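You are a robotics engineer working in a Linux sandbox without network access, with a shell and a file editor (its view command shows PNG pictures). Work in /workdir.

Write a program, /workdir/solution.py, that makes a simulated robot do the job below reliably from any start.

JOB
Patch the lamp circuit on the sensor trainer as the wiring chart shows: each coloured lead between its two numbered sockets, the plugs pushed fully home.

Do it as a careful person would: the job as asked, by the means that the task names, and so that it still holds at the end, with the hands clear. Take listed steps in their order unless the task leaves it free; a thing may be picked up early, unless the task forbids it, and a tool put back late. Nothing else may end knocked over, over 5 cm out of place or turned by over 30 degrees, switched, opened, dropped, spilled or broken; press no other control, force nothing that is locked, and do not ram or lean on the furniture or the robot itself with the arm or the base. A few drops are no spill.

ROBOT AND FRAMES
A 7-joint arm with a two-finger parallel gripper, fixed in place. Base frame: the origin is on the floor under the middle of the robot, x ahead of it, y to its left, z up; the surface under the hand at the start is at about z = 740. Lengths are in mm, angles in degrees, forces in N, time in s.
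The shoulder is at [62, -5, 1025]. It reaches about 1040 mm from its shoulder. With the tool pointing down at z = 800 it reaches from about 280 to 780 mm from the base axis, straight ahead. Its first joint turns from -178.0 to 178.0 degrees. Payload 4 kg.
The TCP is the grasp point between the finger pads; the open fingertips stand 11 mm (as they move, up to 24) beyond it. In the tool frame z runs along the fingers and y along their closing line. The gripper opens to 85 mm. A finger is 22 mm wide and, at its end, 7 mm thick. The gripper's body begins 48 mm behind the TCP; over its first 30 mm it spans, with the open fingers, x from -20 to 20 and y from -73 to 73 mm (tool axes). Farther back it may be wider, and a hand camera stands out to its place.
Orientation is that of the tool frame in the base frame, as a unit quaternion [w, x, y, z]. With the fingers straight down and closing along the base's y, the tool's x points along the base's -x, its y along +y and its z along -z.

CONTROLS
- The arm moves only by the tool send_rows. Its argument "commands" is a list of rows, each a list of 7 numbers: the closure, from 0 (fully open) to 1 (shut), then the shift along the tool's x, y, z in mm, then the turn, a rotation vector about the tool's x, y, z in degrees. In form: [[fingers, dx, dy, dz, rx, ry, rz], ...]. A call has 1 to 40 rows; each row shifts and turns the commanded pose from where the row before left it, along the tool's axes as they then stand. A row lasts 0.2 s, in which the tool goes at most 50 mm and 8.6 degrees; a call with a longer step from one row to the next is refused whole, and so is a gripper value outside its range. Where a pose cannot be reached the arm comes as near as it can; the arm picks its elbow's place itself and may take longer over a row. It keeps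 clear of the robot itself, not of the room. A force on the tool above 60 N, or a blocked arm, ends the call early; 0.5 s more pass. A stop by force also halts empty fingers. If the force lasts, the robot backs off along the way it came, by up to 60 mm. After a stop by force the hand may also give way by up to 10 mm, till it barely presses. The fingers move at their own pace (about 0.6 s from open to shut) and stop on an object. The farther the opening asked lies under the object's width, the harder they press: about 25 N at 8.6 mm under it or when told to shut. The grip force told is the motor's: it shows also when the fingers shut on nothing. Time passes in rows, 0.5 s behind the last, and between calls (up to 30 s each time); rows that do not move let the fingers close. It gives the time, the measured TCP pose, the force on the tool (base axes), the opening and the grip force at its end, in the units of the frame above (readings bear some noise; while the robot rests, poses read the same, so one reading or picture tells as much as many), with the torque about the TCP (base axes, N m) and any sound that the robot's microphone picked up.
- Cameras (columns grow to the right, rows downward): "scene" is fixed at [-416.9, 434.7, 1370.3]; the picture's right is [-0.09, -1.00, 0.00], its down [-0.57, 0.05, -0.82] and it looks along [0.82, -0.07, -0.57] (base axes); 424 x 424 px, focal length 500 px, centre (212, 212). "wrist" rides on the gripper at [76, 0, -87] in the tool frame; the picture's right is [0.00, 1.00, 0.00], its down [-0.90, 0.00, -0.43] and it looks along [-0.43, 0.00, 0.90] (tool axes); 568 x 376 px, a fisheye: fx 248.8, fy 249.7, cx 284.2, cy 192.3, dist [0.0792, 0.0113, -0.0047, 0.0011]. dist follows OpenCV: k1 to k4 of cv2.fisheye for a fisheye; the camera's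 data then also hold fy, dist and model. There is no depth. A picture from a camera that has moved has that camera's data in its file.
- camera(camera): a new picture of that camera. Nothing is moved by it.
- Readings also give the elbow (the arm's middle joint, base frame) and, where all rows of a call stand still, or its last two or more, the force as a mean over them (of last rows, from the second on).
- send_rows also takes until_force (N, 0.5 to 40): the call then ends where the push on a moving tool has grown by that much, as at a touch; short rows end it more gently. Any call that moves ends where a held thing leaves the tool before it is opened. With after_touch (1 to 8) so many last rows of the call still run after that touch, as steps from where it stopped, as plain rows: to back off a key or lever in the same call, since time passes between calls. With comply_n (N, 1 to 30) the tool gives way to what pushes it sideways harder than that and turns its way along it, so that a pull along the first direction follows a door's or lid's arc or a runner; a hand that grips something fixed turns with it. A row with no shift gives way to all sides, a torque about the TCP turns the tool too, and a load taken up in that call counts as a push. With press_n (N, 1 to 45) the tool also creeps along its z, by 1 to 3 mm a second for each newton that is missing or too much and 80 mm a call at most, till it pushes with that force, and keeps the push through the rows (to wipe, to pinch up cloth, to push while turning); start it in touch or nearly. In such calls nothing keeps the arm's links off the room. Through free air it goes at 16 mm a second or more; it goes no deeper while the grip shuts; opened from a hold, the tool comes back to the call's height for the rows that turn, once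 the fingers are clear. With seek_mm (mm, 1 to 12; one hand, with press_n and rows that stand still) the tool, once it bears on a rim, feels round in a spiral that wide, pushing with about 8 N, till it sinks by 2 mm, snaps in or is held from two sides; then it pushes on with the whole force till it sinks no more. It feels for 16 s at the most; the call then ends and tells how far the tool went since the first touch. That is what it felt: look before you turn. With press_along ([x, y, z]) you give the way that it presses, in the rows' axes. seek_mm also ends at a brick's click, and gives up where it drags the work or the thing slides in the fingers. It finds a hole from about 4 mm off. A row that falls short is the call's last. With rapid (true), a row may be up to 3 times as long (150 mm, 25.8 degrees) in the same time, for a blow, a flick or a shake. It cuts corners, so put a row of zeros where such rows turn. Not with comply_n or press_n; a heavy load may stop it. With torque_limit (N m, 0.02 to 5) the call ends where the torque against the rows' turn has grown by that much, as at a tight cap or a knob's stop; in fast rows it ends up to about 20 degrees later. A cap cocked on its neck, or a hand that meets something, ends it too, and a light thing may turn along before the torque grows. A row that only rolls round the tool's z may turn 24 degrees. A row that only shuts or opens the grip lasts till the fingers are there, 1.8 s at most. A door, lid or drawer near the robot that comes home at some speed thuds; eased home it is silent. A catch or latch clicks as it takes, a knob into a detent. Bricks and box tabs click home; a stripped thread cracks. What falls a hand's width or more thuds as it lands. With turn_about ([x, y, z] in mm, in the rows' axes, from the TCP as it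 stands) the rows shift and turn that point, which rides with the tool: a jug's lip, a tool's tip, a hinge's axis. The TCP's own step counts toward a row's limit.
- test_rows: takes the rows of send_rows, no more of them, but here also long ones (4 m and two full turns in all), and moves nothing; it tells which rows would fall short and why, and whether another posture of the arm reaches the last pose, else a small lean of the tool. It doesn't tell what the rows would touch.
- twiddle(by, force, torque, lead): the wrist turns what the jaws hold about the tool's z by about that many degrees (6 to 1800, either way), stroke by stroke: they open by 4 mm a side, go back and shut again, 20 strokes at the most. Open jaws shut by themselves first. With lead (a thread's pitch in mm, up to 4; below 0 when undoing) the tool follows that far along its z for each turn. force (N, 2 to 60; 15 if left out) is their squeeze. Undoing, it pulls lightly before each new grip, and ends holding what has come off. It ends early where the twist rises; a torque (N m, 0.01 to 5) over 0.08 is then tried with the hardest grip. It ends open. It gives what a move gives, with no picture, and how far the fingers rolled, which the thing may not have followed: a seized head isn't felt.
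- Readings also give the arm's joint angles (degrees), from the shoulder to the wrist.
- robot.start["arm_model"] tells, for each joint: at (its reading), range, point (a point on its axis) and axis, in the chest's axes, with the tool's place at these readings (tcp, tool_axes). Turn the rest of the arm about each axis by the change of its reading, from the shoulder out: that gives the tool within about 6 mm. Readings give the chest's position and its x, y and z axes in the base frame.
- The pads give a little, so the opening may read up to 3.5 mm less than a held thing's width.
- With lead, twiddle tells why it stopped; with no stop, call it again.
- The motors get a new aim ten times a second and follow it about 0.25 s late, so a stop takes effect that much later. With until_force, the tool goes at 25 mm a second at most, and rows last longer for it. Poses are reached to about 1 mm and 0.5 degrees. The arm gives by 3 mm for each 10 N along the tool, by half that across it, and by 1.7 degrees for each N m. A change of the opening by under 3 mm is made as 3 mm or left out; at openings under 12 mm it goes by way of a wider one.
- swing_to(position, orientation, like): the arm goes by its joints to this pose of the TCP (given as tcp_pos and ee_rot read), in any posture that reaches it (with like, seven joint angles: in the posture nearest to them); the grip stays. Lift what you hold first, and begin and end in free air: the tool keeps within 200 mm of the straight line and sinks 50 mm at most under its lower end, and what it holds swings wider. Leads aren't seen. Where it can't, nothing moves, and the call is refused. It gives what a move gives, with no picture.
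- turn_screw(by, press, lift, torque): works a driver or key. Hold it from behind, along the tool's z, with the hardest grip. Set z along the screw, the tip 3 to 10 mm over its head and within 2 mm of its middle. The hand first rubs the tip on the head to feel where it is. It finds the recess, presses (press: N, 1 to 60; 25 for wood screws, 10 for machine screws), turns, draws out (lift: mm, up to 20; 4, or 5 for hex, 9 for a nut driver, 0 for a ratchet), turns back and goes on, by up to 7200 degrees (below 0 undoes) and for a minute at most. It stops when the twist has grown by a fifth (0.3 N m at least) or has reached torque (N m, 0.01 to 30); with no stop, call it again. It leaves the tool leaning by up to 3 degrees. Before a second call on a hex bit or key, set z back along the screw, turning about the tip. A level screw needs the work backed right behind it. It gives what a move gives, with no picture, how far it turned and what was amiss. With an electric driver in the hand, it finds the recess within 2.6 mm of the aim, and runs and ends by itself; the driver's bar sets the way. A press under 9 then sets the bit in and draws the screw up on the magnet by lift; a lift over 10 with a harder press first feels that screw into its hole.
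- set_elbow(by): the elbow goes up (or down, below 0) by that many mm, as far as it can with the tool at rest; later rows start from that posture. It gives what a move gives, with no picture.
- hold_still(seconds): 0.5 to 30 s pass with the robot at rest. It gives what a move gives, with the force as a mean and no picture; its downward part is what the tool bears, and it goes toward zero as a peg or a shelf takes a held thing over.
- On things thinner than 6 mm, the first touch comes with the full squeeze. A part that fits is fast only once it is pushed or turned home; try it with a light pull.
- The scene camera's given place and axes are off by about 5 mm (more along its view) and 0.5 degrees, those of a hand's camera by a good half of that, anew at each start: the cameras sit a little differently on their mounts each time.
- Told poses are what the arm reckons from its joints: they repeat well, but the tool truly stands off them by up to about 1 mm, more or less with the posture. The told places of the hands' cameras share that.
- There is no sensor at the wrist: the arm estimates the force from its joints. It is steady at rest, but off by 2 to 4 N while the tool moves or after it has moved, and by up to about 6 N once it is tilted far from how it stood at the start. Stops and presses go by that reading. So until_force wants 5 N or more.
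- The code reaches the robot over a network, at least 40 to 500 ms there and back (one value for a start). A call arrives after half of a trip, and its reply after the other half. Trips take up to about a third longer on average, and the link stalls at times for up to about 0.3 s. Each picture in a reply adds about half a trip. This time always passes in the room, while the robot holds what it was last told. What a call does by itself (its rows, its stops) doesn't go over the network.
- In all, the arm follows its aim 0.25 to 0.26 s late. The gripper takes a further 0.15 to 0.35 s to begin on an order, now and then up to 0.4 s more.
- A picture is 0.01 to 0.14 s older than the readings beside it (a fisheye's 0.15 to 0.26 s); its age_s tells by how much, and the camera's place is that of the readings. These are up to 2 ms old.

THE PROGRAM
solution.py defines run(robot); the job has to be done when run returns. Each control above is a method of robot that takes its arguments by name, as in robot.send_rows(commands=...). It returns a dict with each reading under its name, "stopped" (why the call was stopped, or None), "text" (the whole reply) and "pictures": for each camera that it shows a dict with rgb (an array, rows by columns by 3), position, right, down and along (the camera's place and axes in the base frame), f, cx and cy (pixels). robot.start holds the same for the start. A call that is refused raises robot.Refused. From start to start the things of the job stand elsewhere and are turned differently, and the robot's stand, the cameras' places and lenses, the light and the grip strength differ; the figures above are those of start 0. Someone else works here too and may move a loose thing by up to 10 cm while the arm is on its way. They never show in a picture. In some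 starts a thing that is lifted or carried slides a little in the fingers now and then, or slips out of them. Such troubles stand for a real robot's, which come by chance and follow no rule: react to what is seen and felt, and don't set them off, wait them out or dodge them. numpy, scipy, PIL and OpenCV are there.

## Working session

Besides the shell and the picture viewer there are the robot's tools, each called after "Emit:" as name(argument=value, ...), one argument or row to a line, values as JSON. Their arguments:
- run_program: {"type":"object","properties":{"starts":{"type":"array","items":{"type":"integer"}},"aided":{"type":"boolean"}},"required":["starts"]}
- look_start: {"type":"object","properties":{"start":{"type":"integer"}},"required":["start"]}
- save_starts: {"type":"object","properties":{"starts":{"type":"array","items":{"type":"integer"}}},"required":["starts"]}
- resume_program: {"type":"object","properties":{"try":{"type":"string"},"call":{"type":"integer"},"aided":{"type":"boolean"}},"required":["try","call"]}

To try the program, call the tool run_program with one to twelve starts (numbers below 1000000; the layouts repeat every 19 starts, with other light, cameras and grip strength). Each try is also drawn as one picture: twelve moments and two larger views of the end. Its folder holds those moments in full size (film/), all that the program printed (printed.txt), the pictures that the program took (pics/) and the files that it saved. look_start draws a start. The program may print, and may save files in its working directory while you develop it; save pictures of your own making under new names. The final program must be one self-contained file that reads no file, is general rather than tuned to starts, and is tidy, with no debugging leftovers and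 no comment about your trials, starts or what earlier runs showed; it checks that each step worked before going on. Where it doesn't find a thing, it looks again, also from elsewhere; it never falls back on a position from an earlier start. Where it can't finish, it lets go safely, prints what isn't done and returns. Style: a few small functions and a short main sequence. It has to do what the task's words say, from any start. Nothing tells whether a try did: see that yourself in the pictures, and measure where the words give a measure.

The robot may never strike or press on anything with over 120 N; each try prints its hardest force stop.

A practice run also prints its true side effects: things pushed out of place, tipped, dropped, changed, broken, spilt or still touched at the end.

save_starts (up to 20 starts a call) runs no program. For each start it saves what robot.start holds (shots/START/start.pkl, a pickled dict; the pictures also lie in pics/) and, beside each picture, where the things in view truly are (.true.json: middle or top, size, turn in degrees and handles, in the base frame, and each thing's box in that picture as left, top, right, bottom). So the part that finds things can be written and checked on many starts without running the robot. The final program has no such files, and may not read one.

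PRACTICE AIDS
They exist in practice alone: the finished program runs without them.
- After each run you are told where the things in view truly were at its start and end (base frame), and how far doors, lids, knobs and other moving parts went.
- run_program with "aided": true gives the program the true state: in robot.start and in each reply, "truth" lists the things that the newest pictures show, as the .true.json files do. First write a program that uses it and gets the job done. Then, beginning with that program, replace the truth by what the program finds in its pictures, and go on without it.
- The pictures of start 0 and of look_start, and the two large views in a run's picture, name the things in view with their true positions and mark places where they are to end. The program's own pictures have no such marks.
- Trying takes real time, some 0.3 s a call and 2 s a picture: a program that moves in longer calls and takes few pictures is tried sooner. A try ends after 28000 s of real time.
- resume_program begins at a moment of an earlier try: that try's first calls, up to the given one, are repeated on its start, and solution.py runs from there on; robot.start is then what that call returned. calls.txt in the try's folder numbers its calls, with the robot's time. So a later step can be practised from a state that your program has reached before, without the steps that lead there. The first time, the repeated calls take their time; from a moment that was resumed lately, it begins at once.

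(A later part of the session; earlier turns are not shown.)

Emit:
run_program(
  starts=[9,2,5],
)

```text
start 9: the program ran to its end; ended at 688 s after 386 calls; force stops 0; side effects: none; picture: runs/004_start9/film.png
truly, at the start (base frame, mm): red patch lead middle [308.0, 189.0, 743.0]; red plug middle [333.0, 280.0, 745.0], turned -34.0 degrees; red plug middle [383.0, 246.0, 745.0], turned -34.0 degrees; purple patch lead middle [97.0, 455.0, 743.0]; purple plug middle [141.0, 539.0, 745.0], turned -46.0 degrees; purple plug middle [183.0, 496.0, 745.0], turned -46.0 degrees; green patch lead middle [424.0, 136.0, 743.0]; green plug middle [431.0, 230.0, 745.0], turned -23.0 degrees; green plug middle [487.0, 206.0, 745.0], turned -23.0 degrees; black patch lead middle [126.0, 350.0, 743.0]; black plug middle [174.0, 431.0, 745.0], turned -49.0 degrees; black plug middle [213.0, 385.0, 745.0], turned -50.0 degrees; blue patch lead middle [247.0, 283.0, 743.0]; blue plug middle [284.0, 370.0, 745.0], turned -41.0 degrees; blue plug middle [330.0, 330.0, 745.0], turned -41.0 degrees; sensor trainer middle [439.0, 416.0, 779.0], turned -45.0 degrees
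truly, at the end (base frame, mm): red patch lead middle [359.0, 299.0, 756.0]; red plug middle [359.0, 408.0, 772.0], turned -42.0 degrees; red plug middle [471.0, 312.0, 772.0], turned -43.0 degrees; purple patch lead middle [433.0, 240.0, 765.0]; purple plug middle [519.0, 256.0, 771.0], turned -44.0 degrees; purple plug middle [444.0, 337.0, 772.0], turned -43.0 degrees; green patch lead middle [387.0, 277.0, 757.0]; green plug middle [390.0, 387.0, 772.0], turned -43.0 degrees; green plug middle [498.0, 287.0, 772.0], turned -43.0 degrees; black patch lead middle [277.0, 388.0, 746.0]; black plug middle [304.0, 458.0, 771.0], turned -42.0 degrees; black plug middle [289.0, 473.0, 745.0], turned 10.0 degrees; blue patch lead middle [257.0, 389.0, 766.0]; blue plug middle [281.0, 488.0, 772.0], turned -43.0 degrees; blue plug middle [335.0, 438.0, 772.0], turned -43.0 degrees; sensor trainer middle [439.0, 413.0, 779.0], turned -43.0 degrees
[]
  cmd 18.5 [0.3, 13.0, -0.1] F [0.6, -13.0, 1.5] 10.7 []
check None

== purple 0 t 569.8 964 True [411.6, 389.1, 803.4] 44.85 [([-236.3, -90.5], -2, 0.73), ([-296.3, -90.2], 0, 0.7)]
hover None [([-1.5, -1.0, 0.0], np.float64(1.5), 0.99)] [67.0, 36.5, -18.3, 97.0, 14.4, 48.9, -48.7]
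touch False -1.28 [-0.5, -3.3, 17.2]
grip 11.1 mid [4.2, -0.4, 21.2] lean 0 31.5
hand ([-0.4, -1.0, 0.2], np.float64(-0.0)) front 18.3 exp 19.2 y 0.07 gap 10.7
aim [0.1, -2.2, -0.2] [1.5, -2.8, 0.2]
  cmd 0.3 [0.4, -0.1, 0.0] F [1.3, -2.2, 0.3] 10.7 []
  cmd 2.3 [0.2, 1.7, 0.1] F [0.9, -3.3, 0.9] 10.7 []
  cmd 4.3 [0.1, 2.6, -0.2] F [0.9, -5.2, 1.8] 10.7 []
  cmd 6.3 [0.1, 3.4, -0.1] F [1.2, -7.5, 2.3] 10.7 []
  cmd 8.3 [0.3, 7.5, 0.1] F [1.7, -5.1, 1.7] 10.7 []
  cmd 10.3 [0.3, 8.1, 0.2] F [2.4, -7.4, 2.4] 10.7 []
  cmd 12.3 [0.2, 8.5, 0.1] F [2.3, -9.3, 3.4] 10.7 []
  cmd 13.3 [0.2, 8.8, 0.0] F [1.7, -10.3, 3.9] 10.7 []
  cmd 14.3 [0.1, 9.0, 0.0] F [2.4, -11.3, 4.4] 10.7 []
  cmd 15.3 [0.0, 9.3, -0.1] F [1.7, -12.2, 4.9] 10.7 []
  cmd 16.3 [-0.0, 9.6, -0.1] F [2.4, -13.1, 5.1] 10.7 []
  cmd 17.3 [0.0, 10.0, -0.1] F [1.8, -14.6, 5.7] 10.7 []
  cmd 18.3 [0.3, 10.4, -0.1] F [2.6, -15.8, 6.6] 10.7 []
  cmd 19.3 [0.1, 14.2, -0.3] F [1.0, -11.8, 5.3] 10.7 ['heard: snap']

== purple 1 t 626.3 1077 True [411.6, 388.9, 803.3] 44.86 [([-137.3, -130.7], 78, 0.79)]
hover ([411.5, 389.3, 803.5], np.float64(44.64)) [([0.3, -0.3, 0.0], np.float64(-2.5), 0.92)] [36.6, 33.6, -37.2, 110.0, 27.7, 45.4, 33.9]
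touch False 2.75 [0.7, -0.5, 21.3]
grip 11.1 mid [1.2, 0.3, 21.3] lean 0 31.7
hand ([-2.3, -6.9, 0.3], np.float64(1.88)) front 12.1 exp 16.2 y 0.11 gap 10.7
aim [0.1, -2.5, -0.8] [0.9, -1.4, 0.8]
  cmd 0.0 [0.1, 0.2, -0.5] F [1.5, -1.9, 1.0] 10.7 []
  cmd 2.0 [0.1, 1.6, -1.1] F [1.3, -1.7, 1.3] 10.7 []
  cmd 4.0 [0.3, 1.9, -1.0] F [1.5, -6.1, 2.7] 10.7 []
  cmd 6.0 [0.3, 1.8, -1.2] F [1.1, -8.7, 3.6] 10.7 []
  cmd 8.0 [0.4, 1.9, -1.3] F [-0.0, -12.2, 4.6] 10.7 []
  cmd 10.0 [0.4, 1.9, -1.5] F [0.4, -15.5, 6.1] 10.7 []
  cmd 12.0 [0.4, 2.5, -1.4] F [-0.3, -18.0, 6.2] 10.7 []
  cmd 13.0 [0.5, 9.9, -4.7] F [2.3, -5.7, -2.9] 10.7 []
  cmd 14.0 [0.5, 9.8, -4.7] F [2.5, -5.5, -4.0] 10.7 []
  cmd 15.0 [0.5, 9.9, -4.6] F [2.4, -7.9, -3.0] 10.7 []
  cmd 16.0 [0.8, 10.6, -4.7] F [2.3, -9.0, -3.0] 10.7 []
  cmd 17.0 [0.8, 10.6, -4.7] F [2.3, -9.0, -3.0] 10.7 []
  cmd 18.0 [0.8, 10.7, -4.7] F [2.0, -10.7, -0.8] 10.7 []
  cmd 19.0 [0.8, 12.9, -4.6] F [2.4, -10.5, -1.4] 10.7 []
end 1235.5339035987854

start 2: the program ran to its end; ended at 577 s after 404 calls; force stops 0; side effects: none; picture: runs/004_start2/film.png
truly, at the start (base frame, mm): red patch lead middle [508.0, 160.0, 743.0]; red plug middle [524.0, 253.0, 745.0], turned -29.0 degrees; red plug middle [577.0, 224.0, 745.0], turned -29.0 degrees; purple patch lead middle [349.0, 532.0, 743.0]; purple plug middle [424.0, 589.0, 745.0], turned -71.0 degrees; purple plug middle [444.0, 532.0, 745.0], turned -71.0 degrees; green patch lead middle [556.0, 50.0, 743.0]; green plug middle [562.0, 144.0, 745.0], turned -23.0 degrees; green plug middle [618.0, 121.0, 745.0], turned -23.0 degrees; black patch lead middle [343.0, 315.0, 743.0]; black plug middle [337.0, 409.0, 745.0], turned -15.0 degrees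; black plug middle [395.0, 394.0, 745.0], turned -15.0 degrees; blue patch lead middle [426.0, 240.0, 743.0]; blue plug middle [463.0, 327.0, 745.0], turned -41.0 degrees; blue plug middle [508.0, 287.0, 745.0], turned -41.0 degrees; sensor trainer middle [606.0, 368.0, 779.0], turned -50.0 degrees
truly, at the end (base frame, mm): red patch lead middle [525.0, 269.0, 756.0]; red plug middle [536.0, 378.0, 772.0], turned -47.0 degrees; red plug middle [636.0, 270.0, 772.0], turned -47.0 degrees; purple patch lead middle [552.0, 232.0, 758.0]; purple plug middle [628.0, 190.0, 750.0], turned -114.0 degrees; purple plug middle [611.0, 297.0, 772.0], turned -47.0 degrees; green patch lead middle [549.0, 243.0, 756.0]; green plug middle [561.0, 351.0, 772.0], turned -47.0 degrees; green plug middle [662.0, 243.0, 772.0], turned -47.0 degrees; black patch lead middle [509.0, 330.0, 760.0]; black plug middle [481.0, 428.0, 771.0], turned -45.0 degrees; black plug middle [586.0, 324.0, 772.0], turned -47.0 degrees; blue patch lead middle [420.0, 372.0, 763.0]; blue plug middle [460.0, 459.0, 772.0], turned -47.0 degrees; blue plug middle [510.0, 405.0, 772.0], turned -47.0 degrees; sensor trainer middle [611.0, 373.0, 779.0], turned -47.0 degrees
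t 480.9 960 True [577.2, 343.7, 804.0] 40.49 [([-286.3, 42.4], -22, 0.74), ([-235.3, 9.0], -24, 0.51)]
hover ([576.6, 343.3, 804.5], np.float64(40.46)) [([-0.6, 10.9, 0.0], np.float64(1.0), 0.99)] [58.6, 50.9, 3.0, 63.2, -2.6, 65.9, -38.4]
touch False 16.32 [0.3, -0.6, 34.8]
grip 11.2 mid [2.8, 1.7, 23.9] lean 0 35.7
hand ([-0.8, -1.3, 0.2], np.float64(-0.05)) front 15.7 exp 17.8 y 0.53 gap 10.8
aim [-0.5, -2.7, 0.1] [0.2, -1.0, 0.4]
  cmd -0.2 [0.3, -0.8, -0.8] F [0.2, -2.3, -1.9] 10.8 []
  cmd 1.8 [-0.3, 1.4, -1.5] F [0.9, -2.8, -4.0] 10.8 []
  cmd 3.8 [-0.4, 2.1, -1.5] F [1.2, -4.4, -2.7] 10.8 []
  cmd 5.8 [-0.1, 3.3, -1.4] F [0.5, -7.0, -1.6] 10.8 []
  cmd 7.8 [-0.2, 6.8, -1.5] F [0.7, -4.1, -2.6] 10.8 []
  cmd 9.8 [-0.1, 7.2, -1.6] F [0.7, -7.5, -1.5] 10.8 []
  cmd 11.8 [-0.2, 8.0, -1.4] F [0.5, -9.5, -1.4] 10.8 []
  cmd 12.8 [-0.2, 8.4, -1.5] F [-0.3, -10.1, -1.0] 10.8 []
  cmd 13.8 [-0.1, 8.8, -1.6] F [0.4, -12.3, -0.6] 10.8 []
  cmd 14.8 [-0.2, 9.2, -1.6] F [0.3, -14.3, 0.7] 10.8 []
  cmd 15.8 [-0.2, 9.4, -1.6] F [0.2, -14.9, 0.8] 10.8 []
  cmd 16.8 [-0.3, 13.6, -1.4] F [0.6, -9.6, -1.0] 10.8 ['heard: snap']
  cmd 17.8 [-0.3, 13.6, -1.4] F [0.7, -9.5, -1.1] 10.8 []
  cmd 18.8 [-0.2, 13.7, -1.5] F [0.7, -12.3, 0.1] 10.8 []

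== purple 1 t 527.2 1082 True [577.4, 343.7, 803.7] 40.47 [([-185.9, -80.8], 78, 0.84)]
hover ([577.1, 343.5, 803.5], np.float64(40.28)) [([1.1, -0.4, 0.0], np.float64(1.0), 0.9)] [34.2, 43.6, -24.1, 83.9, 19.4, 56.4, 55.5]
touch True -0.88 [0.6, -1.4, 17.6]
grip 11.2 mid [3.0, 0.6, 19.8] lean 0 35.8
hand ([-1.3, -0.7, -0.2], np.float64(-0.03)) front 14.2 exp 18.0 y 0.22 gap 10.8
aim [0.1, -2.6, -0.1] [-0.2, -3.3, 0.1]
  cmd -0.1 [0.3, -2.6, -0.5] F [-1.1, -6.8, 2.2] 10.8 []
  cmd 1.9 [0.5, -2.5, -0.5] F [-1.5, -11.1, 3.4] 10.8 []
  cmd 3.9 [0.4, -2.7, -0.6] F [-1.5, -13.2, 3.6] 10.8 []
  cmd 5.9 [0.9, -1.0, -0.9] F [-0.4, -14.8, 3.4] 10.8 []
  cmd 7.9 [1.3, 1.1, -1.5] F [-0.7, -13.7, 1.2] 10.8 []
  cmd 9.9 [1.8, 2.9, -2.2] F [0.0, -14.5, 1.7] 10.8 []
  cmd 11.9 [2.0, 4.7, -2.1] F [0.5, -13.9, 1.7] 10.8 []
  cmd 12.9 [2.1, 5.5, -2.0] F [0.2, -14.0, 1.1] 10.8 []
  cmd 13.9 [2.4, 7.2, -2.0] F [0.6, -14.1, 0.2] 10.8 []
  cmd 14.9 [2.4, 8.0, -2.1] F [-0.3, -14.4, 0.5] 10.8 []
  cmd 15.9 [2.4, 9.3, -1.9] F [0.5, -12.7, 0.3] 10.8 []
  cmd 16.9 [2.4, 9.3, -2.0] F [0.4, -12.5, 0.3] 10.8 []
  cmd 17.9 [2.7, 10.9, -2.1] F [0.7, -12.9, -0.2] 10.8 []
  cmd 18.9 [2.8, 12.8, -2.0] F [1.3, -13.2, -0.2] 10.8 []
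check None
end 1229.1958599090576

start 5: the program ran to its end; ended at 642 s after 408 calls; force stops 1, the hardest at 60 N; side effects: tr box tipped; tr box was pushed out of place; picture: runs/004_start5/film.png
truly, at the start (base frame, mm): red patch lead middle [330.0, 341.0, 744.0]; red plug middle [371.0, 427.0, 746.0], turned -44.0 degrees; red plug middle [415.0, 385.0, 745.0], turned -45.0 degrees; purple patch lead middle [104.0, 619.0, 743.0]; purple plug middle [182.0, 673.0, 745.0], turned -74.0 degrees; purple plug middle [199.0, 615.0, 745.0], turned -74.0 degrees; green patch lead middle [431.0, 264.0, 743.0]; green plug middle [454.0, 355.0, 745.0], turned -33.0 degrees; green plug middle [504.0, 323.0, 745.0], turned -33.0 degrees; black patch lead middle [229.0, 494.0, 743.0]; black plug middle [247.0, 585.0, 745.0], turned -28.0 degrees; black plug middle [300.0, 557.0, 745.0], turned -32.0 degrees; blue patch lead middle [290.0, 389.0, 743.0]; blue plug middle [276.0, 481.0, 745.0], turned -11.0 degrees; blue plug middle [333.0, 473.0, 745.0], turned -9.0 degrees; sensor trainer middle [483.0, 537.0, 779.0], turned -47.0 degrees
truly, at the end (base frame, mm): red patch lead middle [398.0, 428.0, 743.0]; red plug middle [400.0, 538.0, 746.0], turned -15.0 degrees; red plug middle [496.0, 461.0, 745.0], turned -48.0 degrees; purple patch lead middle [461.0, 360.0, 746.0]; purple plug middle [565.0, 384.0, 747.0], turned 121.0 degrees; purple plug middle [476.0, 464.0, 746.0], turned 150.0 degrees; green patch lead middle [430.0, 400.0, 744.0]; green plug middle [433.0, 515.0, 746.0], turned -17.0 degrees; green plug middle [537.0, 416.0, 745.0], turned -59.0 degrees; black patch lead middle [454.0, 510.0, 786.0]; black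 plug middle [498.0, 592.0, 822.0], turned -14.0 degrees; black plug middle [340.0, 533.0, 746.0], turned -133.0 degrees; blue patch lead middle [304.0, 516.0, 746.0]; blue plug middle [326.0, 611.0, 745.0], turned -30.0 degrees; blue plug middle [376.0, 573.0, 747.0], turned -31.0 degrees; sensor trainer middle [601.0, 474.0, 780.0], turned -36.0 degrees
 -1.6] 10.9 []
  cmd 17.7 [-0.2, 16.8, -0.6] F [0.5, -1.0, -1.5] 10.9 []
  cmd 18.7 [0.2, 18.2, -0.4] F [-0.3, -0.4, -2.3] 10.9 []

== purple 0 t 530.8 963 False [455.8, 510.3, 804.4] 43.69 [([-255.3, -117.6], -28, 0.69), ([-308.9, -90.0], -27, 0.67)]
hover None [([-1.0, 2.5, 0.0], np.float64(1.0), 0.99)] [88.1, 50.8, 15.5, 64.8, -13.2, 66.1, -57.4]
touch False -1.76 [-0.6, -1.1, 16.7]
grip 11.2 mid [1.4, -0.1, 20.8] lean 0 27.1
hand None front 15.5 exp 16.4 y 1.49 gap 11.2
aim [-1.2, -2.7, 0.3] [-1.1, 0.0, -0.5]
  cmd -0.2 [-0.7, -0.2, 0.0] F [-1.4, 0.1, -0.7] 10.9 []
  cmd 1.8 [-1.3, 1.5, 0.1] F [-0.2, -1.1, -1.4] 10.9 []
  cmd 3.8 [-0.9, 4.4, 0.2] F [0.7, -1.1, -1.4] 10.9 []
  cmd 5.8 [-1.3, 5.3, 0.5] F [0.8, -0.9, -0.9] 10.9 []
  cmd 7.8 [-0.9, 8.0, 0.2] F [0.0, -0.7, -0.7] 10.9 []
  cmd 9.8 [-0.8, 9.7, 0.2] F [-0.6, -0.4, -0.6] 10.9 []
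  cmd 11.8 [-1.4, 11.7, 0.0] F [-0.4, 0.3, -0.9] 10.9 []
  cmd 12.8 [-1.7, 12.6, 0.1] F [-0.5, -1.2, -0.7] 10.9 []
  cmd 13.8 [-0.9, 14.0, 0.0] F [-0.0, -1.6, -0.6] 10.9 []
  cmd 14.8 [-1.3, 15.0, 0.1] F [-0.1, -1.6, -0.6] 10.9 []
  cmd 15.8 [-1.5, 16.0, 0.0] F [-0.5, -1.6, -0.7] 10.9 []
  cmd 16.8 [-1.0, 17.2, 0.1] F [-0.8, -1.1, -0.4] 10.9 []
  cmd 17.8 [-1.2, 17.9, 0.1] F [-0.8, 0.5, -0.7] 10.9 []
  cmd 18.8 [-1.3, 18.9, 0.3] F [-1.0, 0.3, -0.6] 10.9 []

== purple 1 t 584.1 1059 False [455.8, 510.3, 804.4] 43.69 [([-153.6, -133.6], 86, 0.82)]
hover None [([0.8, -1.9, 0.0], np.float64(-1.0), 0.95)] [57.7, 43.6, -15.0, 81.0, 12.1, 57.2, 54.6]
touch False 1.74 [0.7, -1.3, 20.2]
grip 11.2 mid [1.7, 0.9, 21.6] lean 0 27.9
hand None front 16.9 exp 16.7 y 1.09 gap 11.2
aim [-0.3, -2.3, 0.1] [-0.3, -0.3, -1.1]
  cmd 0.2 [-0.0, -0.3, -0.6] F [-1.4, -1.9, -1.3] 11.2 []
  cmd 2.2 [-0.3, 1.4, -0.3] F [0.2, -0.8, -1.4] 11.2 []
  cmd 4.2 [-0.3, 4.0, -0.1] F [0.5, -1.6, -1.6] 11.2 []
  cmd 6.2 [-0.6, 5.2, 0.1] F [0.5, -2.0, -1.2] 11.2 []
  cmd 8.2 [-0.2, 7.6, -0.6] F [-0.1, -0.2, 0.0] 11.2 []
  cmd 10.2 [-0.4, 9.3, -0.3] F [0.5, -0.5, -0.5] 11.2 []
  cmd 12.2 [-0.2, 11.8, -0.0] F [0.8, 0.0, -2.7] 11.2 []
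  cmd 13.2 [-0.5, 12.7, -0.0] F [1.1, -0.1, -2.0] 11.2 []
  cmd 14.2 [0.2, 14.2, 0.2] F [0.2, -0.4, -1.9] 11.2 []
  cmd 15.2 [-0.3, 15.1, -0.4] F [0.9, -1.3, -1.5] 11.2 []
  cmd 16.2 [-0.6, 16.0, -0.3] F [0.7, -1.2, -1.3] 11.2 []
  cmd 17.2 [-0.4, 17.0, 0.3] F [0.4, -0.9, -2.0] 11.2 []
  cmd 18.2 [-0.6, 17.9, 0.2] F [0.7, -1.4, -2.1] 11.2 []
  cmd 19.2 [-0.1, 18.9, -0.0] F [0.3, -0.4, -1.3] 11.2 []
check None
end 1159.892051935196
```

```bash
cd /workdir; ls -la --time-style=full-iso runs/ runs/*/solution.py runs/*/printed.txt
```

```text
-rw-r--r-- 1 agent agent  1870 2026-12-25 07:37:49.998083906 +0000 runs/002_start0/printed.txt
-rw-r--r-- 1 agent agent  1034 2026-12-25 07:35:56.414645156 +0000 runs/002_start0/solution.py
-rw-r--r-- 1 agent agent 18834 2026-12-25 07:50:47.830048975 +0000 runs/003_start0/printed.txt
-rw-r--r-- 1 agent agent  1619 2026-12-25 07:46:36.458060263 +0000 runs/003_start0/solution.py
-rw-r--r-- 1 agent agent 13675 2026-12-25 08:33:15.557934559 +0000 runs/004_start2/printed.txt
-rw-r--r-- 1 agent agent 25066 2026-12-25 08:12:43.737989879 +0000 runs/004_start2/solution.py
-rw-r--r-- 1 agent agent 13214 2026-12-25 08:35:55.033927397 +0000 runs/004_start5/printed.txt
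-rw-r--r-- 1 agent agent 25066 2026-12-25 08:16:33.223293404 +0000 runs/004_start5/solution.py
-rw-r--r-- 1 agent agent 12601 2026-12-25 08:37:06.005924210 +0000 runs/004_start9/printed.txt
-rw-r--r-- 1 agent agent 25066 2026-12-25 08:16:28.013237685 +0000 runs/004_start9/solution.py

runs/:
total 28
drwxr-xr-x 7 agent agent 4096 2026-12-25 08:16:33.209979573 +0000 .
drwxr-xr-x 8 agent agent 4096 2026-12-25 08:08:54.592364792 +0000 ..
drwxr-xr-x 4 agent agent 4096 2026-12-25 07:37:57.122083586 +0000 002_start0
drwxr-xr-x 4 agent agent 4096 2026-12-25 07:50:56.786048572 +0000 003_start0
drwxr-xr-x 4 agent agent 4096 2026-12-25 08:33:33.341933760 +0000 004_start2
drwxr-xr-x 4 agent agent 4096 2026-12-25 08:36:18.017926365 +0000 004_start5
drwxr-xr-x 4 agent agent 4096 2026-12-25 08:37:26.313923298 +0000 004_start9
```

```bash
cd /workdir && ls && ls runs runs/004_start9 && cat core.py
```

```text
__pycache__
cam.py
core.py
exp2.py
lib0.py
mont.py
pics
runs
shots
solution.py
start0
t_col.py
t_find.py
t_find2.py
t_plug.py
t_top.py
v
runs:
002_start0
003_start0
004_start2
004_start5
004_start9

runs/004_start9:
calls.txt
film
film.png
log.pkl
pics
printed.txt
solution.py
from dataclasses import dataclass

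import cv2
import numpy as np
from scipy.optimize import least_squares
from scipy.spatial.transform import Rotation

UP = np.array([0.0, 0.0, 1.0])
COLOURS = ("red", "purple", "green", "black", "blue")

# The trainer (mm). Its frame: origin at the middle of the top's front edge,
# u to the right along the front, n from the front to the back, z up.
LENGTH, DEPTH, HEIGHT = 380.0, 80.0, 62.0
PITCH, SOCKET_HEIGHT = 37.0, 32.0
STRIP_COLOURS = ((200, 140, 40), (205, 55, 50), (70, 140, 75), (125, 120, 120), (70, 115, 185))
# A plug (mm): half width and half length of its body, length of its pin.
HALF_W, HALF_L, PIN = 5.5, 15.0, 16.0
# The hand (mm).
TABLE_GUESS, FINGERTIP, HALF_FINGER, FULL_GAP = 740.0, 24.0, 11.0, 85.5


def heading(yaw):
    return np.array([np.cos(np.radians(yaw)), np.sin(np.radians(yaw)), 0.0])


def wrap(angle):
    return (angle + 180.0) % 360.0 - 180.0


def turn(vector):
    return Rotation.from_rotvec(vector, degrees=True).as_matrix()


def ramp(x, low, high):
    return np.clip((x - low) / (high - low), 0.0, 1.0)


def lattice(*axes):
    return np.stack(np.meshgrid(*axes, indexing="ij"), -1).reshape(-1, len(axes))


@dataclass
class Frame:
    """An origin and three axes (as columns) in the base frame."""
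    origin: np.ndarray
    axes: np.ndarray

    @property
    def yaw(self):
        return np.degrees(np.arctan2(self.axes[1, 1], self.axes[0, 1]))

    def world(self, local):
        return self.origin + np.asarray(local, float) @ self.axes.T

    def local(self, point):
        return (np.asarray(point, float) - self.origin) @ self.axes


def level(origin, yaw):
    """A level frame: y along the heading yaw, x to its right, z up."""
    return Frame(np.asarray(origin, float), np.column_stack([heading(yaw - 90), heading(yaw), UP]))


class View:
    """A picture with its camera; mount corrects the camera's given place (mm) and axes (degrees)."""

    def __init__(self, picture, mount=np.zeros(6)):
        self.picture, self.rgb = picture, picture["rgb"]
        axes = np.column_stack([picture["right"], picture["down"], picture["along"]])
        self.eye = np.asarray(picture["position"], float) + axes @ mount[:3]
        self.axes = axes @ turn(mount[3:])

    def project(self, points):
        pic = self.picture
        x, y, z = np.moveaxis((np.asarray(points, float) - self.eye) @ self.axes, -1, 0)
        if pic.get("model") == "fisheye":
            radius = np.hypot(x, y) + 1e-9
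            angle = np.minimum(np.arctan2(radius, z), 1.5)
            scale = angle * np.polyval([*pic["dist"][::-1], 1.0], angle ** 2) / radius
        else:
            scale = 1.0 / np.maximum(z, 1e-3)
        return np.stack([pic["cx"] + pic["f"] * x * scale,
                         pic["cy"] + pic.get("fy", pic["f"]) * y * scale], -1)

    def sample(self, image, points):
        """The image's values at a two-dimensional array of points in space."""
        return cv2.remap(image, self.project(points).astype(np.float32), None, cv2.INTER_LINEAR)

    def plan(self, image, frame, xs, ys, z=0.0):
        """The image as a plan of a level plane of the frame: columns xs, rows ys."""
        x, y = np.meshgrid(xs, ys)
        return self.sample(image, frame.world(np.stack([x, y, np.full_like(x, z)], -1)))


# ---------------------------------------------------------------- the trainer

def top_print(us, ns):
    """Where the trainer's top is printed with module outlines and name strips."""
    u, n = np.meshgrid(us, ns)
    side = np.abs((u + 5 * PITCH) % (2 * PITCH) - PITCH)
    module = (np.abs(u) < 5 * PITCH) & (side < 36) & (n > 3) & (n < 77)
    blank = (side < 35) & (n > 4) & (n < 76) & ((n < 19) | (n > 32))
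    return module & ~blank


def tints(rgb):
    """log(R/G), log(B/G) and log brightness."""
    r, g, b = np.log(rgb.astype(np.float32) + 6).transpose(2, 0, 1)
    return np.dstack([r - g, b - g, (r + g + b) / 3])


def search_trainer(view, near, span):
    """The trainer's rough frame within span of the point near, by its row of coloured strips."""
    step, white, weights = 4.0, 230.0, np.float32([1, 1, 0.3])
    us, ns = np.arange(-188, 189, step), np.arange(6, 44, step)
    model = np.full((len(ns), len(us), 3), white, np.float32)
    strips = np.array(STRIP_COLOURS)[np.clip((us + 5 * PITCH) // (2 * PITCH), 0, 4).astype(int)]
    model[(ns > 19) & (ns < 32)] = 0.8 * strips + 0.2 * white
    model = tints(cv2.GaussianBlur(model, (0, 0), 1.0)) * weights
    grid = np.arange(-span - 200, span + 200, step)
    plan = tints(view.plan(view.rgb, level(near, 90.0), grid, grid)) * weights
    plan += np.random.default_rng(0).normal(0, 0.03, plan.shape).astype(np.float32)
    middle, best = float(-grid[0] / step), (0.0, None)
    for yaw in np.arange(0.0, 360.0, 3.0):
        turned = cv2.warpAffine(plan, cv2.getRotationMatrix2D((middle, middle), yaw - 90, 1), plan.shape[:2],
                                borderMode=cv2.BORDER_REPLICATE)
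        _, score, _, (x, y) = cv2.minMaxLoc(cv2.matchTemplate(turned, model, cv2.TM_CCOEFF_NORMED))
        if score > best[0]:
            best = score, level(level(near, yaw).world([grid[x] - us[0], grid[y] - ns[0], 0]), yaw)
    return best


def peak(scores):
    """Height and sub-pixel place (column, row) of a score map's peak; None at the map's rim."""
    _, top, _, (x, y) = cv2.minMaxLoc(scores)
    if not (0 < x < scores.shape[1] - 1 and 0 < y < scores.shape[0] - 1):
        return 0.0, None
    before, after = scores[[y, y - 1], [x - 1, x]], scores[[y, y + 1], [x + 1, x]]
    return top, np.array([x, y]) + 0.5 * (before - after) / (before + after - 2 * top - 1e-9)


def trainer_marks(view, trainer, reach):
    """Corners of the print found within reach of where they are expected: rows of u, n, column, row."""
    step, marks = 0.25, []
    grey = view.rgb.astype(np.float32).mean(2)
    size = np.array(grey.shape[::-1])
    for u in (np.arange(6) - 2.5) * 2 * PITCH:
        for n0, n1, half in ((1, 13, 8), (14, 37, 6), (68, 79, 8)):
            u0, u1 = max(u - half, -188), min(u + half, 188)
            corners = view.project(trainer.world(lattice([u0, u1], [n0, n1], [0])))
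            if corners.min() < 3 or (corners > size - 4).any():
                continue
            us, ns = np.arange(u0, u1, step) + step / 2, np.arange(n0, n1, step) + step / 2
            model = cv2.GaussianBlur(np.float32(~top_print(us, ns)), (0, 0), 1.5)
            seen = view.plan(grey, trainer, np.arange(u0 - reach, u1 + reach, step) + step / 2,
                             np.arange(n0 - reach, n1 + reach, step) + step / 2)
            score, place = peak(cv2.matchTemplate(seen, model, cv2.TM_CCOEFF_NORMED))
            if score > 0.62:
                mark = np.array([u, (n0 + n1) / 2])
                marks.append([*mark, *view.project(trainer.world([*(mark + place * step - reach), 0]))])
    return np.array(marks).reshape(-1, 4)


def mark_errors(view, trainer, marks):
    return view.project(trainer.world(np.c_[marks[:, :2], np.zeros(len(marks))])) - marks[:, 2:]


def fit_trainer(view, trainer, height_slack=1.0):
    """The trainer's exact frame from a rough one, or None if its print is not there."""
    height = trainer.origin[2]
    for reach in (10, 3):
        marks = trainer_marks(view, trainer, reach)
        if len(marks) < 4:
            return None

        def errors(x):
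            return np.r_[mark_errors(view, level(x[:3], x[3]), marks).ravel(), 0.3 * (x[2] - height) / height_slack]

        x = np.r_[trainer.origin, trainer.yaw]
        for scale in (3.0, 0.6):
            x = least_squares(errors, x, loss="cauchy", f_scale=scale).x
        trainer = level(x[:3], x[3])
    good = marks[np.hypot(*mark_errors(view, trainer, marks).T) < 1.5]
    return trainer if len(good) >= 4 and np.ptp(good[:, 0]) > PITCH else None


def locate_trainer(view, rough, height_slack=1.0):
    """The trainer's frame in a hand camera's view, also if it has been moved; None if unseen."""
    trainer = fit_trainer(view, rough, height_slack)
    if trainer is None:
        score, found = search_trainer(view, rough.origin, 150)
        trainer = fit_trainer(view, found, height_slack) if score > 0.55 else None
    return trainer


def fit_mount(pictures, frames):
    """The hand camera's mount and the trainer's frame that agree with all pictures, and the error (px)."""
    marks = [trainer_marks(View(p), f, 3) for p, f in zip(pictures, frames)]

    def errors(x):
        return [mark_errors(View(p, x[4:]), level(x[:3], x[3]), m) for p, m in zip(pictures, marks)]

    def cost(x):
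        return np.r_[np.concatenate(errors(x)).ravel(), x[4:7] / 6, x[7:] / 0.6]

    x = np.r_[frames[-1].origin, frames[-1].yaw, np.zeros(6)]
    for scale in (5.0, 0.6):
        x = least_squares(cost, x, loss="soft_l1", f_scale=scale).x
    return x[4:], level(x[:3], x[3]), max(np.median(np.hypot(*e.T)) for e in errors(x))


# ------------------------------------------------------------------ the leads

def disc(size):
    return cv2.getStructuringElement(cv2.MORPH_ELLIPSE, (size, size))


def colour_maps(rgb):
    """How much each pixel looks like each lead, 0 to 1, by the lead's colour."""
    smooth = cv2.GaussianBlur(rgb.astype(np.float32), (0, 0), 0.6)
    a, b, _ = tints(smooth).transpose(2, 0, 1)
    light = smooth.max(2)
    purple = ramp(b, -0.12, 0.12) * ramp(a, 0.25, 0.45)
    green = ramp(a + 0.3 * b, -0.05, -0.3) * ramp(a, 0.25, 0.05) * ramp(b, -0.2, -0.35) * ramp(light, 235, 215)
    blue = ramp(b - a, -0.3, 0.1) * ramp(a, 0.35, 0.2) * ramp(b, -0.15, 0.05) * ramp(smooth.min(2), 235, 205)
    red = ramp(a + 0.6 * b, 0.25, 0.55) * ramp(a, 0.45, 0.65) * (1 - cv2.dilate(np.maximum(purple, blue), disc(3)))
    wide, narrow = (light / (cv2.morphologyEx(light, cv2.MORPH_CLOSE, disc(size)) + 1) for size in (41, 11))
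    black = np.maximum(ramp(wide, 0.75, 0.5) * ramp(b, -0.8, -0.55), ramp(narrow, 0.68, 0.48))
    black *= 1 - cv2.dilate(np.maximum.reduce([red, purple, green, blue]), disc(3))
    return {"red": red, "purple": purple, "green": green, "black": black, "blue": blue}


def silhouette(view, frame, low, high):
    """The picture's mask of a box between two corners given in a frame."""
    ticks = [np.linspace(a, b, 2 + int((b - a) / 12)) for a, b in zip(low, high)]
    mask = np.zeros(view.rgb.shape[:2], np.uint8)
    long = int(np.argmax([len(t) for t in ticks]))
    for a, b in zip(ticks[long], ticks[long][1:]):
        slab = lattice(*[(a, b) if i == long else t for i, t in enumerate(ticks)])
        cv2.fillConvexPoly(mask, cv2.convexHull(np.int32(view.project(frame.world(slab)).round())), 1)
    return mask > 0


def hand_mask(view, tool, gap):
    """Where the fingers, or the dark corners of the fisheye, fill the picture."""
    tip, side = FINGERTIP - 13 * (gap / FULL_GAP) ** 2, gap / 2
    rows, columns = np.indices(view.rgb.shape[:2])
    mask = np.hypot(columns - view.picture["cx"], rows - view.picture["cy"]) > 1.17 * view.picture["f"]
    for half, inner, outer, back, front in ((12.5, -1, 10, 40, -1.5), (15, -1, 20, 50, 15), (20, -1, 32, 65, 38),
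                                            (20, 10, 48, 80, 50), (20, 20, 66, 92, 64)):
        for sign in (-1, 1):
            near, far = sorted([sign * (side + inner), sign * (side + outer)])
            mask |= silhouette(view, tool, (-half, near, tip - back), (half, far, tip - front))
    return mask | (rows > 340)


@dataclass
class Plug:
    """A loose plug: the middle of its body and the heading of its pin, in the base frame."""
    colour: str
    middle: np.ndarray
    yaw: float
    score: float

    @property
    def frame(self):
        return level(self.middle, self.yaw)


def plug_probes():
    """Points that tell a plug's outline: rows of (along, across) as parts of its half size,
    (along, across) in mm on top of that, and the weight of its own colour there."""
    sides = lattice(np.linspace(-0.75, 0.75, 7), [-1, 1])
    ends = lattice([-1, 1], [-0.55, 0, 0.55])
    groups = [(sides, sides * [0, -1.2], 0.35), (ends, ends * [-1.2, 0], 0.2), (sides * [1, 0.25], 0, 0.2),
              (ends * 0, lattice([-19, -22, -25], [-1, 1]), 0.25),
              (sides, sides * [0, 1.2], -0.4), (sides, sides * [0, 3.0], -0.3),
              (ends[3:], [1.2, 0], -0.15), (ends[3:] * 0, lattice([21, 25, 29], [0]), -0.15),
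              (lattice([-1], [-0.95, 0.95]), [-2.0, 0], -0.12)]
    return np.vstack([np.c_[part, np.broadcast_to(extra, part.shape), np.full(len(part), weight / len(part))]
                      for part, extra, weight in groups])


PROBES = plug_probes()


class Table:
    """A plan of the leads in a view, in the trainer's frame, at the height of a lying plug's axis."""
    STEP, LEFT, FRONT = 0.8, -480.0, -380.0

    def __init__(self, view, trainer, hidden):
        self.trainer, self.z = trainer, HALF_W - HEIGHT
        self.eye = trainer.local(view.eye)
        self.us, self.ns = np.arange(self.LEFT, -self.LEFT, self.STEP), np.arange(self.FRONT, 140, self.STEP)
        maps = colour_maps(view.rgb)
        stack = np.dstack([maps[c] * ~hidden for c in COLOURS] + [~hidden]).astype(np.float32)
        *plans, self.seen = map(np.ascontiguousarray,
                                view.plan(stack, trainer, self.us, self.ns, self.z).transpose(2, 0, 1))
        self.leads = dict(zip(COLOURS, plans))

    def at(self, plan, places):
        """A plan's values at a two-dimensional array of places (u, n)."""
        return cv2.remap(plan, np.float32((places - [self.LEFT, self.FRONT]) / self.STEP), None, cv2.INTER_LINEAR)

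    def others(self, colour):
        return np.maximum.reduce([plan for c, plan in self.leads.items() if c != colour])

    def plug_fit(self, own, others, poses):
        """How well a plug at each pose (u, n, angle) explains the colours; other leads may cover it."""
        slope = (poses[0, :2] - self.eye[:2]) / (self.eye[2] - self.z)
        angle = np.radians(poses[:, 2:])
        along, across = np.c_[np.cos(angle), np.sin(angle)], np.c_[-np.sin(angle), np.cos(angle)]
        s = np.outer(HALF_L + HALF_W * np.abs(along @ slope), PROBES[:, 0]) + PROBES[:, 2]
        t = np.outer(HALF_W + HALF_W * np.abs(across @ slope), PROBES[:, 1]) + PROBES[:, 3]
        places = poses[:, None, :2] + s[..., None] * along[:, None] + t[..., None] * across[:, None]
        return self.at(own, places) @ PROBES[:, 4] + 0.4 * self.at(others, places) @ np.maximum(PROBES[:, 4], 0)

    def plugs(self, colour):
        """The plugs of a colour that lie in view, the surest first."""
        own, others = self.leads[colour], self.others(colour)
        thick = cv2.GaussianBlur(own, (0, 0), 3.0 / self.STEP) - cv2.GaussianBlur(own, (0, 0), 14.0 / self.STEP)
        seeds = np.argwhere((thick > 0.33) & (thick == cv2.dilate(thick, np.ones((15, 15)))))
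        found = []
        for row, column in sorted(seeds, key=lambda s: -thick[tuple(s)])[:20]:
            s, t, angle = lattice(np.arange(-14, 15, 2.0), [-2.0, 0.0, 2.0], np.arange(0, 360, 8.0)).T
            cos, sin = np.cos(np.radians(angle)), np.sin(np.radians(angle))
            poses = np.c_[self.us[column] + s * cos - t * sin, self.ns[row] + s * sin + t * cos, angle]
            for size in (1.0, 0.4, 0.15):
                best = poses[np.argmax(self.plug_fit(own, others, poses))]
                poses = best + size * lattice(*[np.arange(-3.0, 4.0)] * 3) * [0.7, 0.7, 2.5]
            score = float(self.plug_fit(own, others, best[None])[0])
            found.append(Plug(colour, self.trainer.world([*best[:2], self.z]), self.trainer.yaw - 90 + best[2], score))
        kept = []
        for plug in sorted(found, key=lambda p: -p.score):
            if plug.score > 0.3 and not any((np.abs(k.frame.local(plug.middle)[:2]) < [9, 28]).all() for k in kept):
                kept.append(plug)
        return kept


# -------------------------------------------------------------------- the arm

def tool_axes(yaw, lean=0.0):
    """Fingers down, the camera's side toward the heading yaw; a lean tips the fingers that way."""
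    return np.column_stack([heading(yaw), heading(yaw - 90), -UP]) @ turn([0, lean, 0])


def bearing(point):
    return np.degrees(np.arctan2(point[1], point[0]))


class Arm:
    """Moves the hand in the base frame and keeps the newest readings."""

    def __init__(self, robot):
        self.robot, self.reading, self.gap = robot, robot.start, FULL_GAP
        self.mount = np.zeros(6)
        self.eye = self.tool.local(robot.start["pictures"]["wrist"]["position"])

    @property
    def tool(self):
        w, x, y, z = self.reading["ee_rot"]
        return Frame(np.array(self.reading["tcp_pos"], float), Rotation.from_quat([x, y, z, w]).as_matrix())

    @property
    def yaw(self):
        return self.tool.yaw + 90

    @property
    def force(self):
        return np.array(self.reading["contact_force"], float)

    def send(self, steps, **options):
        """Runs rows of shift and turn; False if they were stopped."""
        rows = [[1 - self.gap / FULL_GAP, *map(float, step)] for step in steps]
        for first in range(0, len(rows), 40):
            self.reading = self.robot.send_rows(commands=rows[first:first + 40], **options)
            if self.reading["stopped"]:
                return False
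        return True

    def grip(self, gap):
        self.gap = gap
        self.send([np.zeros(6)] * 2)
        return self.reading["finger_gap"]

    def move(self, position, yaw=None, lean=0.0, stride=40.0, rest=0, **options):
        """Goes straight to a pose, turning the way round that the last joint allows."""
        tool, joint = self.tool, self.reading["joint angles"][6]
        start_lean = np.degrees(np.arcsin(tool.axes[:, 2] @ heading(self.yaw)))
        swing = 0.0 if yaw is None else wrap(yaw - self.yaw)
        if abs(swing) > 20:
            twist = joint + wrap(self.yaw - bearing(tool.origin) - joint)
            swing = wrap(yaw - bearing(position)) - twist + wrap(bearing(position) - bearing(tool.origin))
        shift = position - tool.origin
        count = int(max(np.linalg.norm(shift) / stride, np.hypot(swing, lean - start_lean) / 7.5)) + 1
        axes, steps = tool.axes, []
        for part in np.arange(1, count + 1) / count:
            after = tool_axes(self.yaw + part * swing, start_lean + part * (lean - start_lean))
            steps.append(np.r_[shift @ axes / count, Rotation.from_matrix(axes.T @ after).as_rotvec(degrees=True)])
            axes = after
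        return self.send(steps + [np.zeros(6)] * rest, **options)

    def picture(self):
        return self.robot.camera(camera="wrist")["pictures"]["wrist"]

    def look_from(self, eye, yaw, lean=0.0):
        """Takes a picture with the hand's camera at a place."""
        self.move(eye - tool_axes(yaw, lean) @ self.eye, yaw, lean, rest=2)
        return View(self.picture(), self.mount)
```

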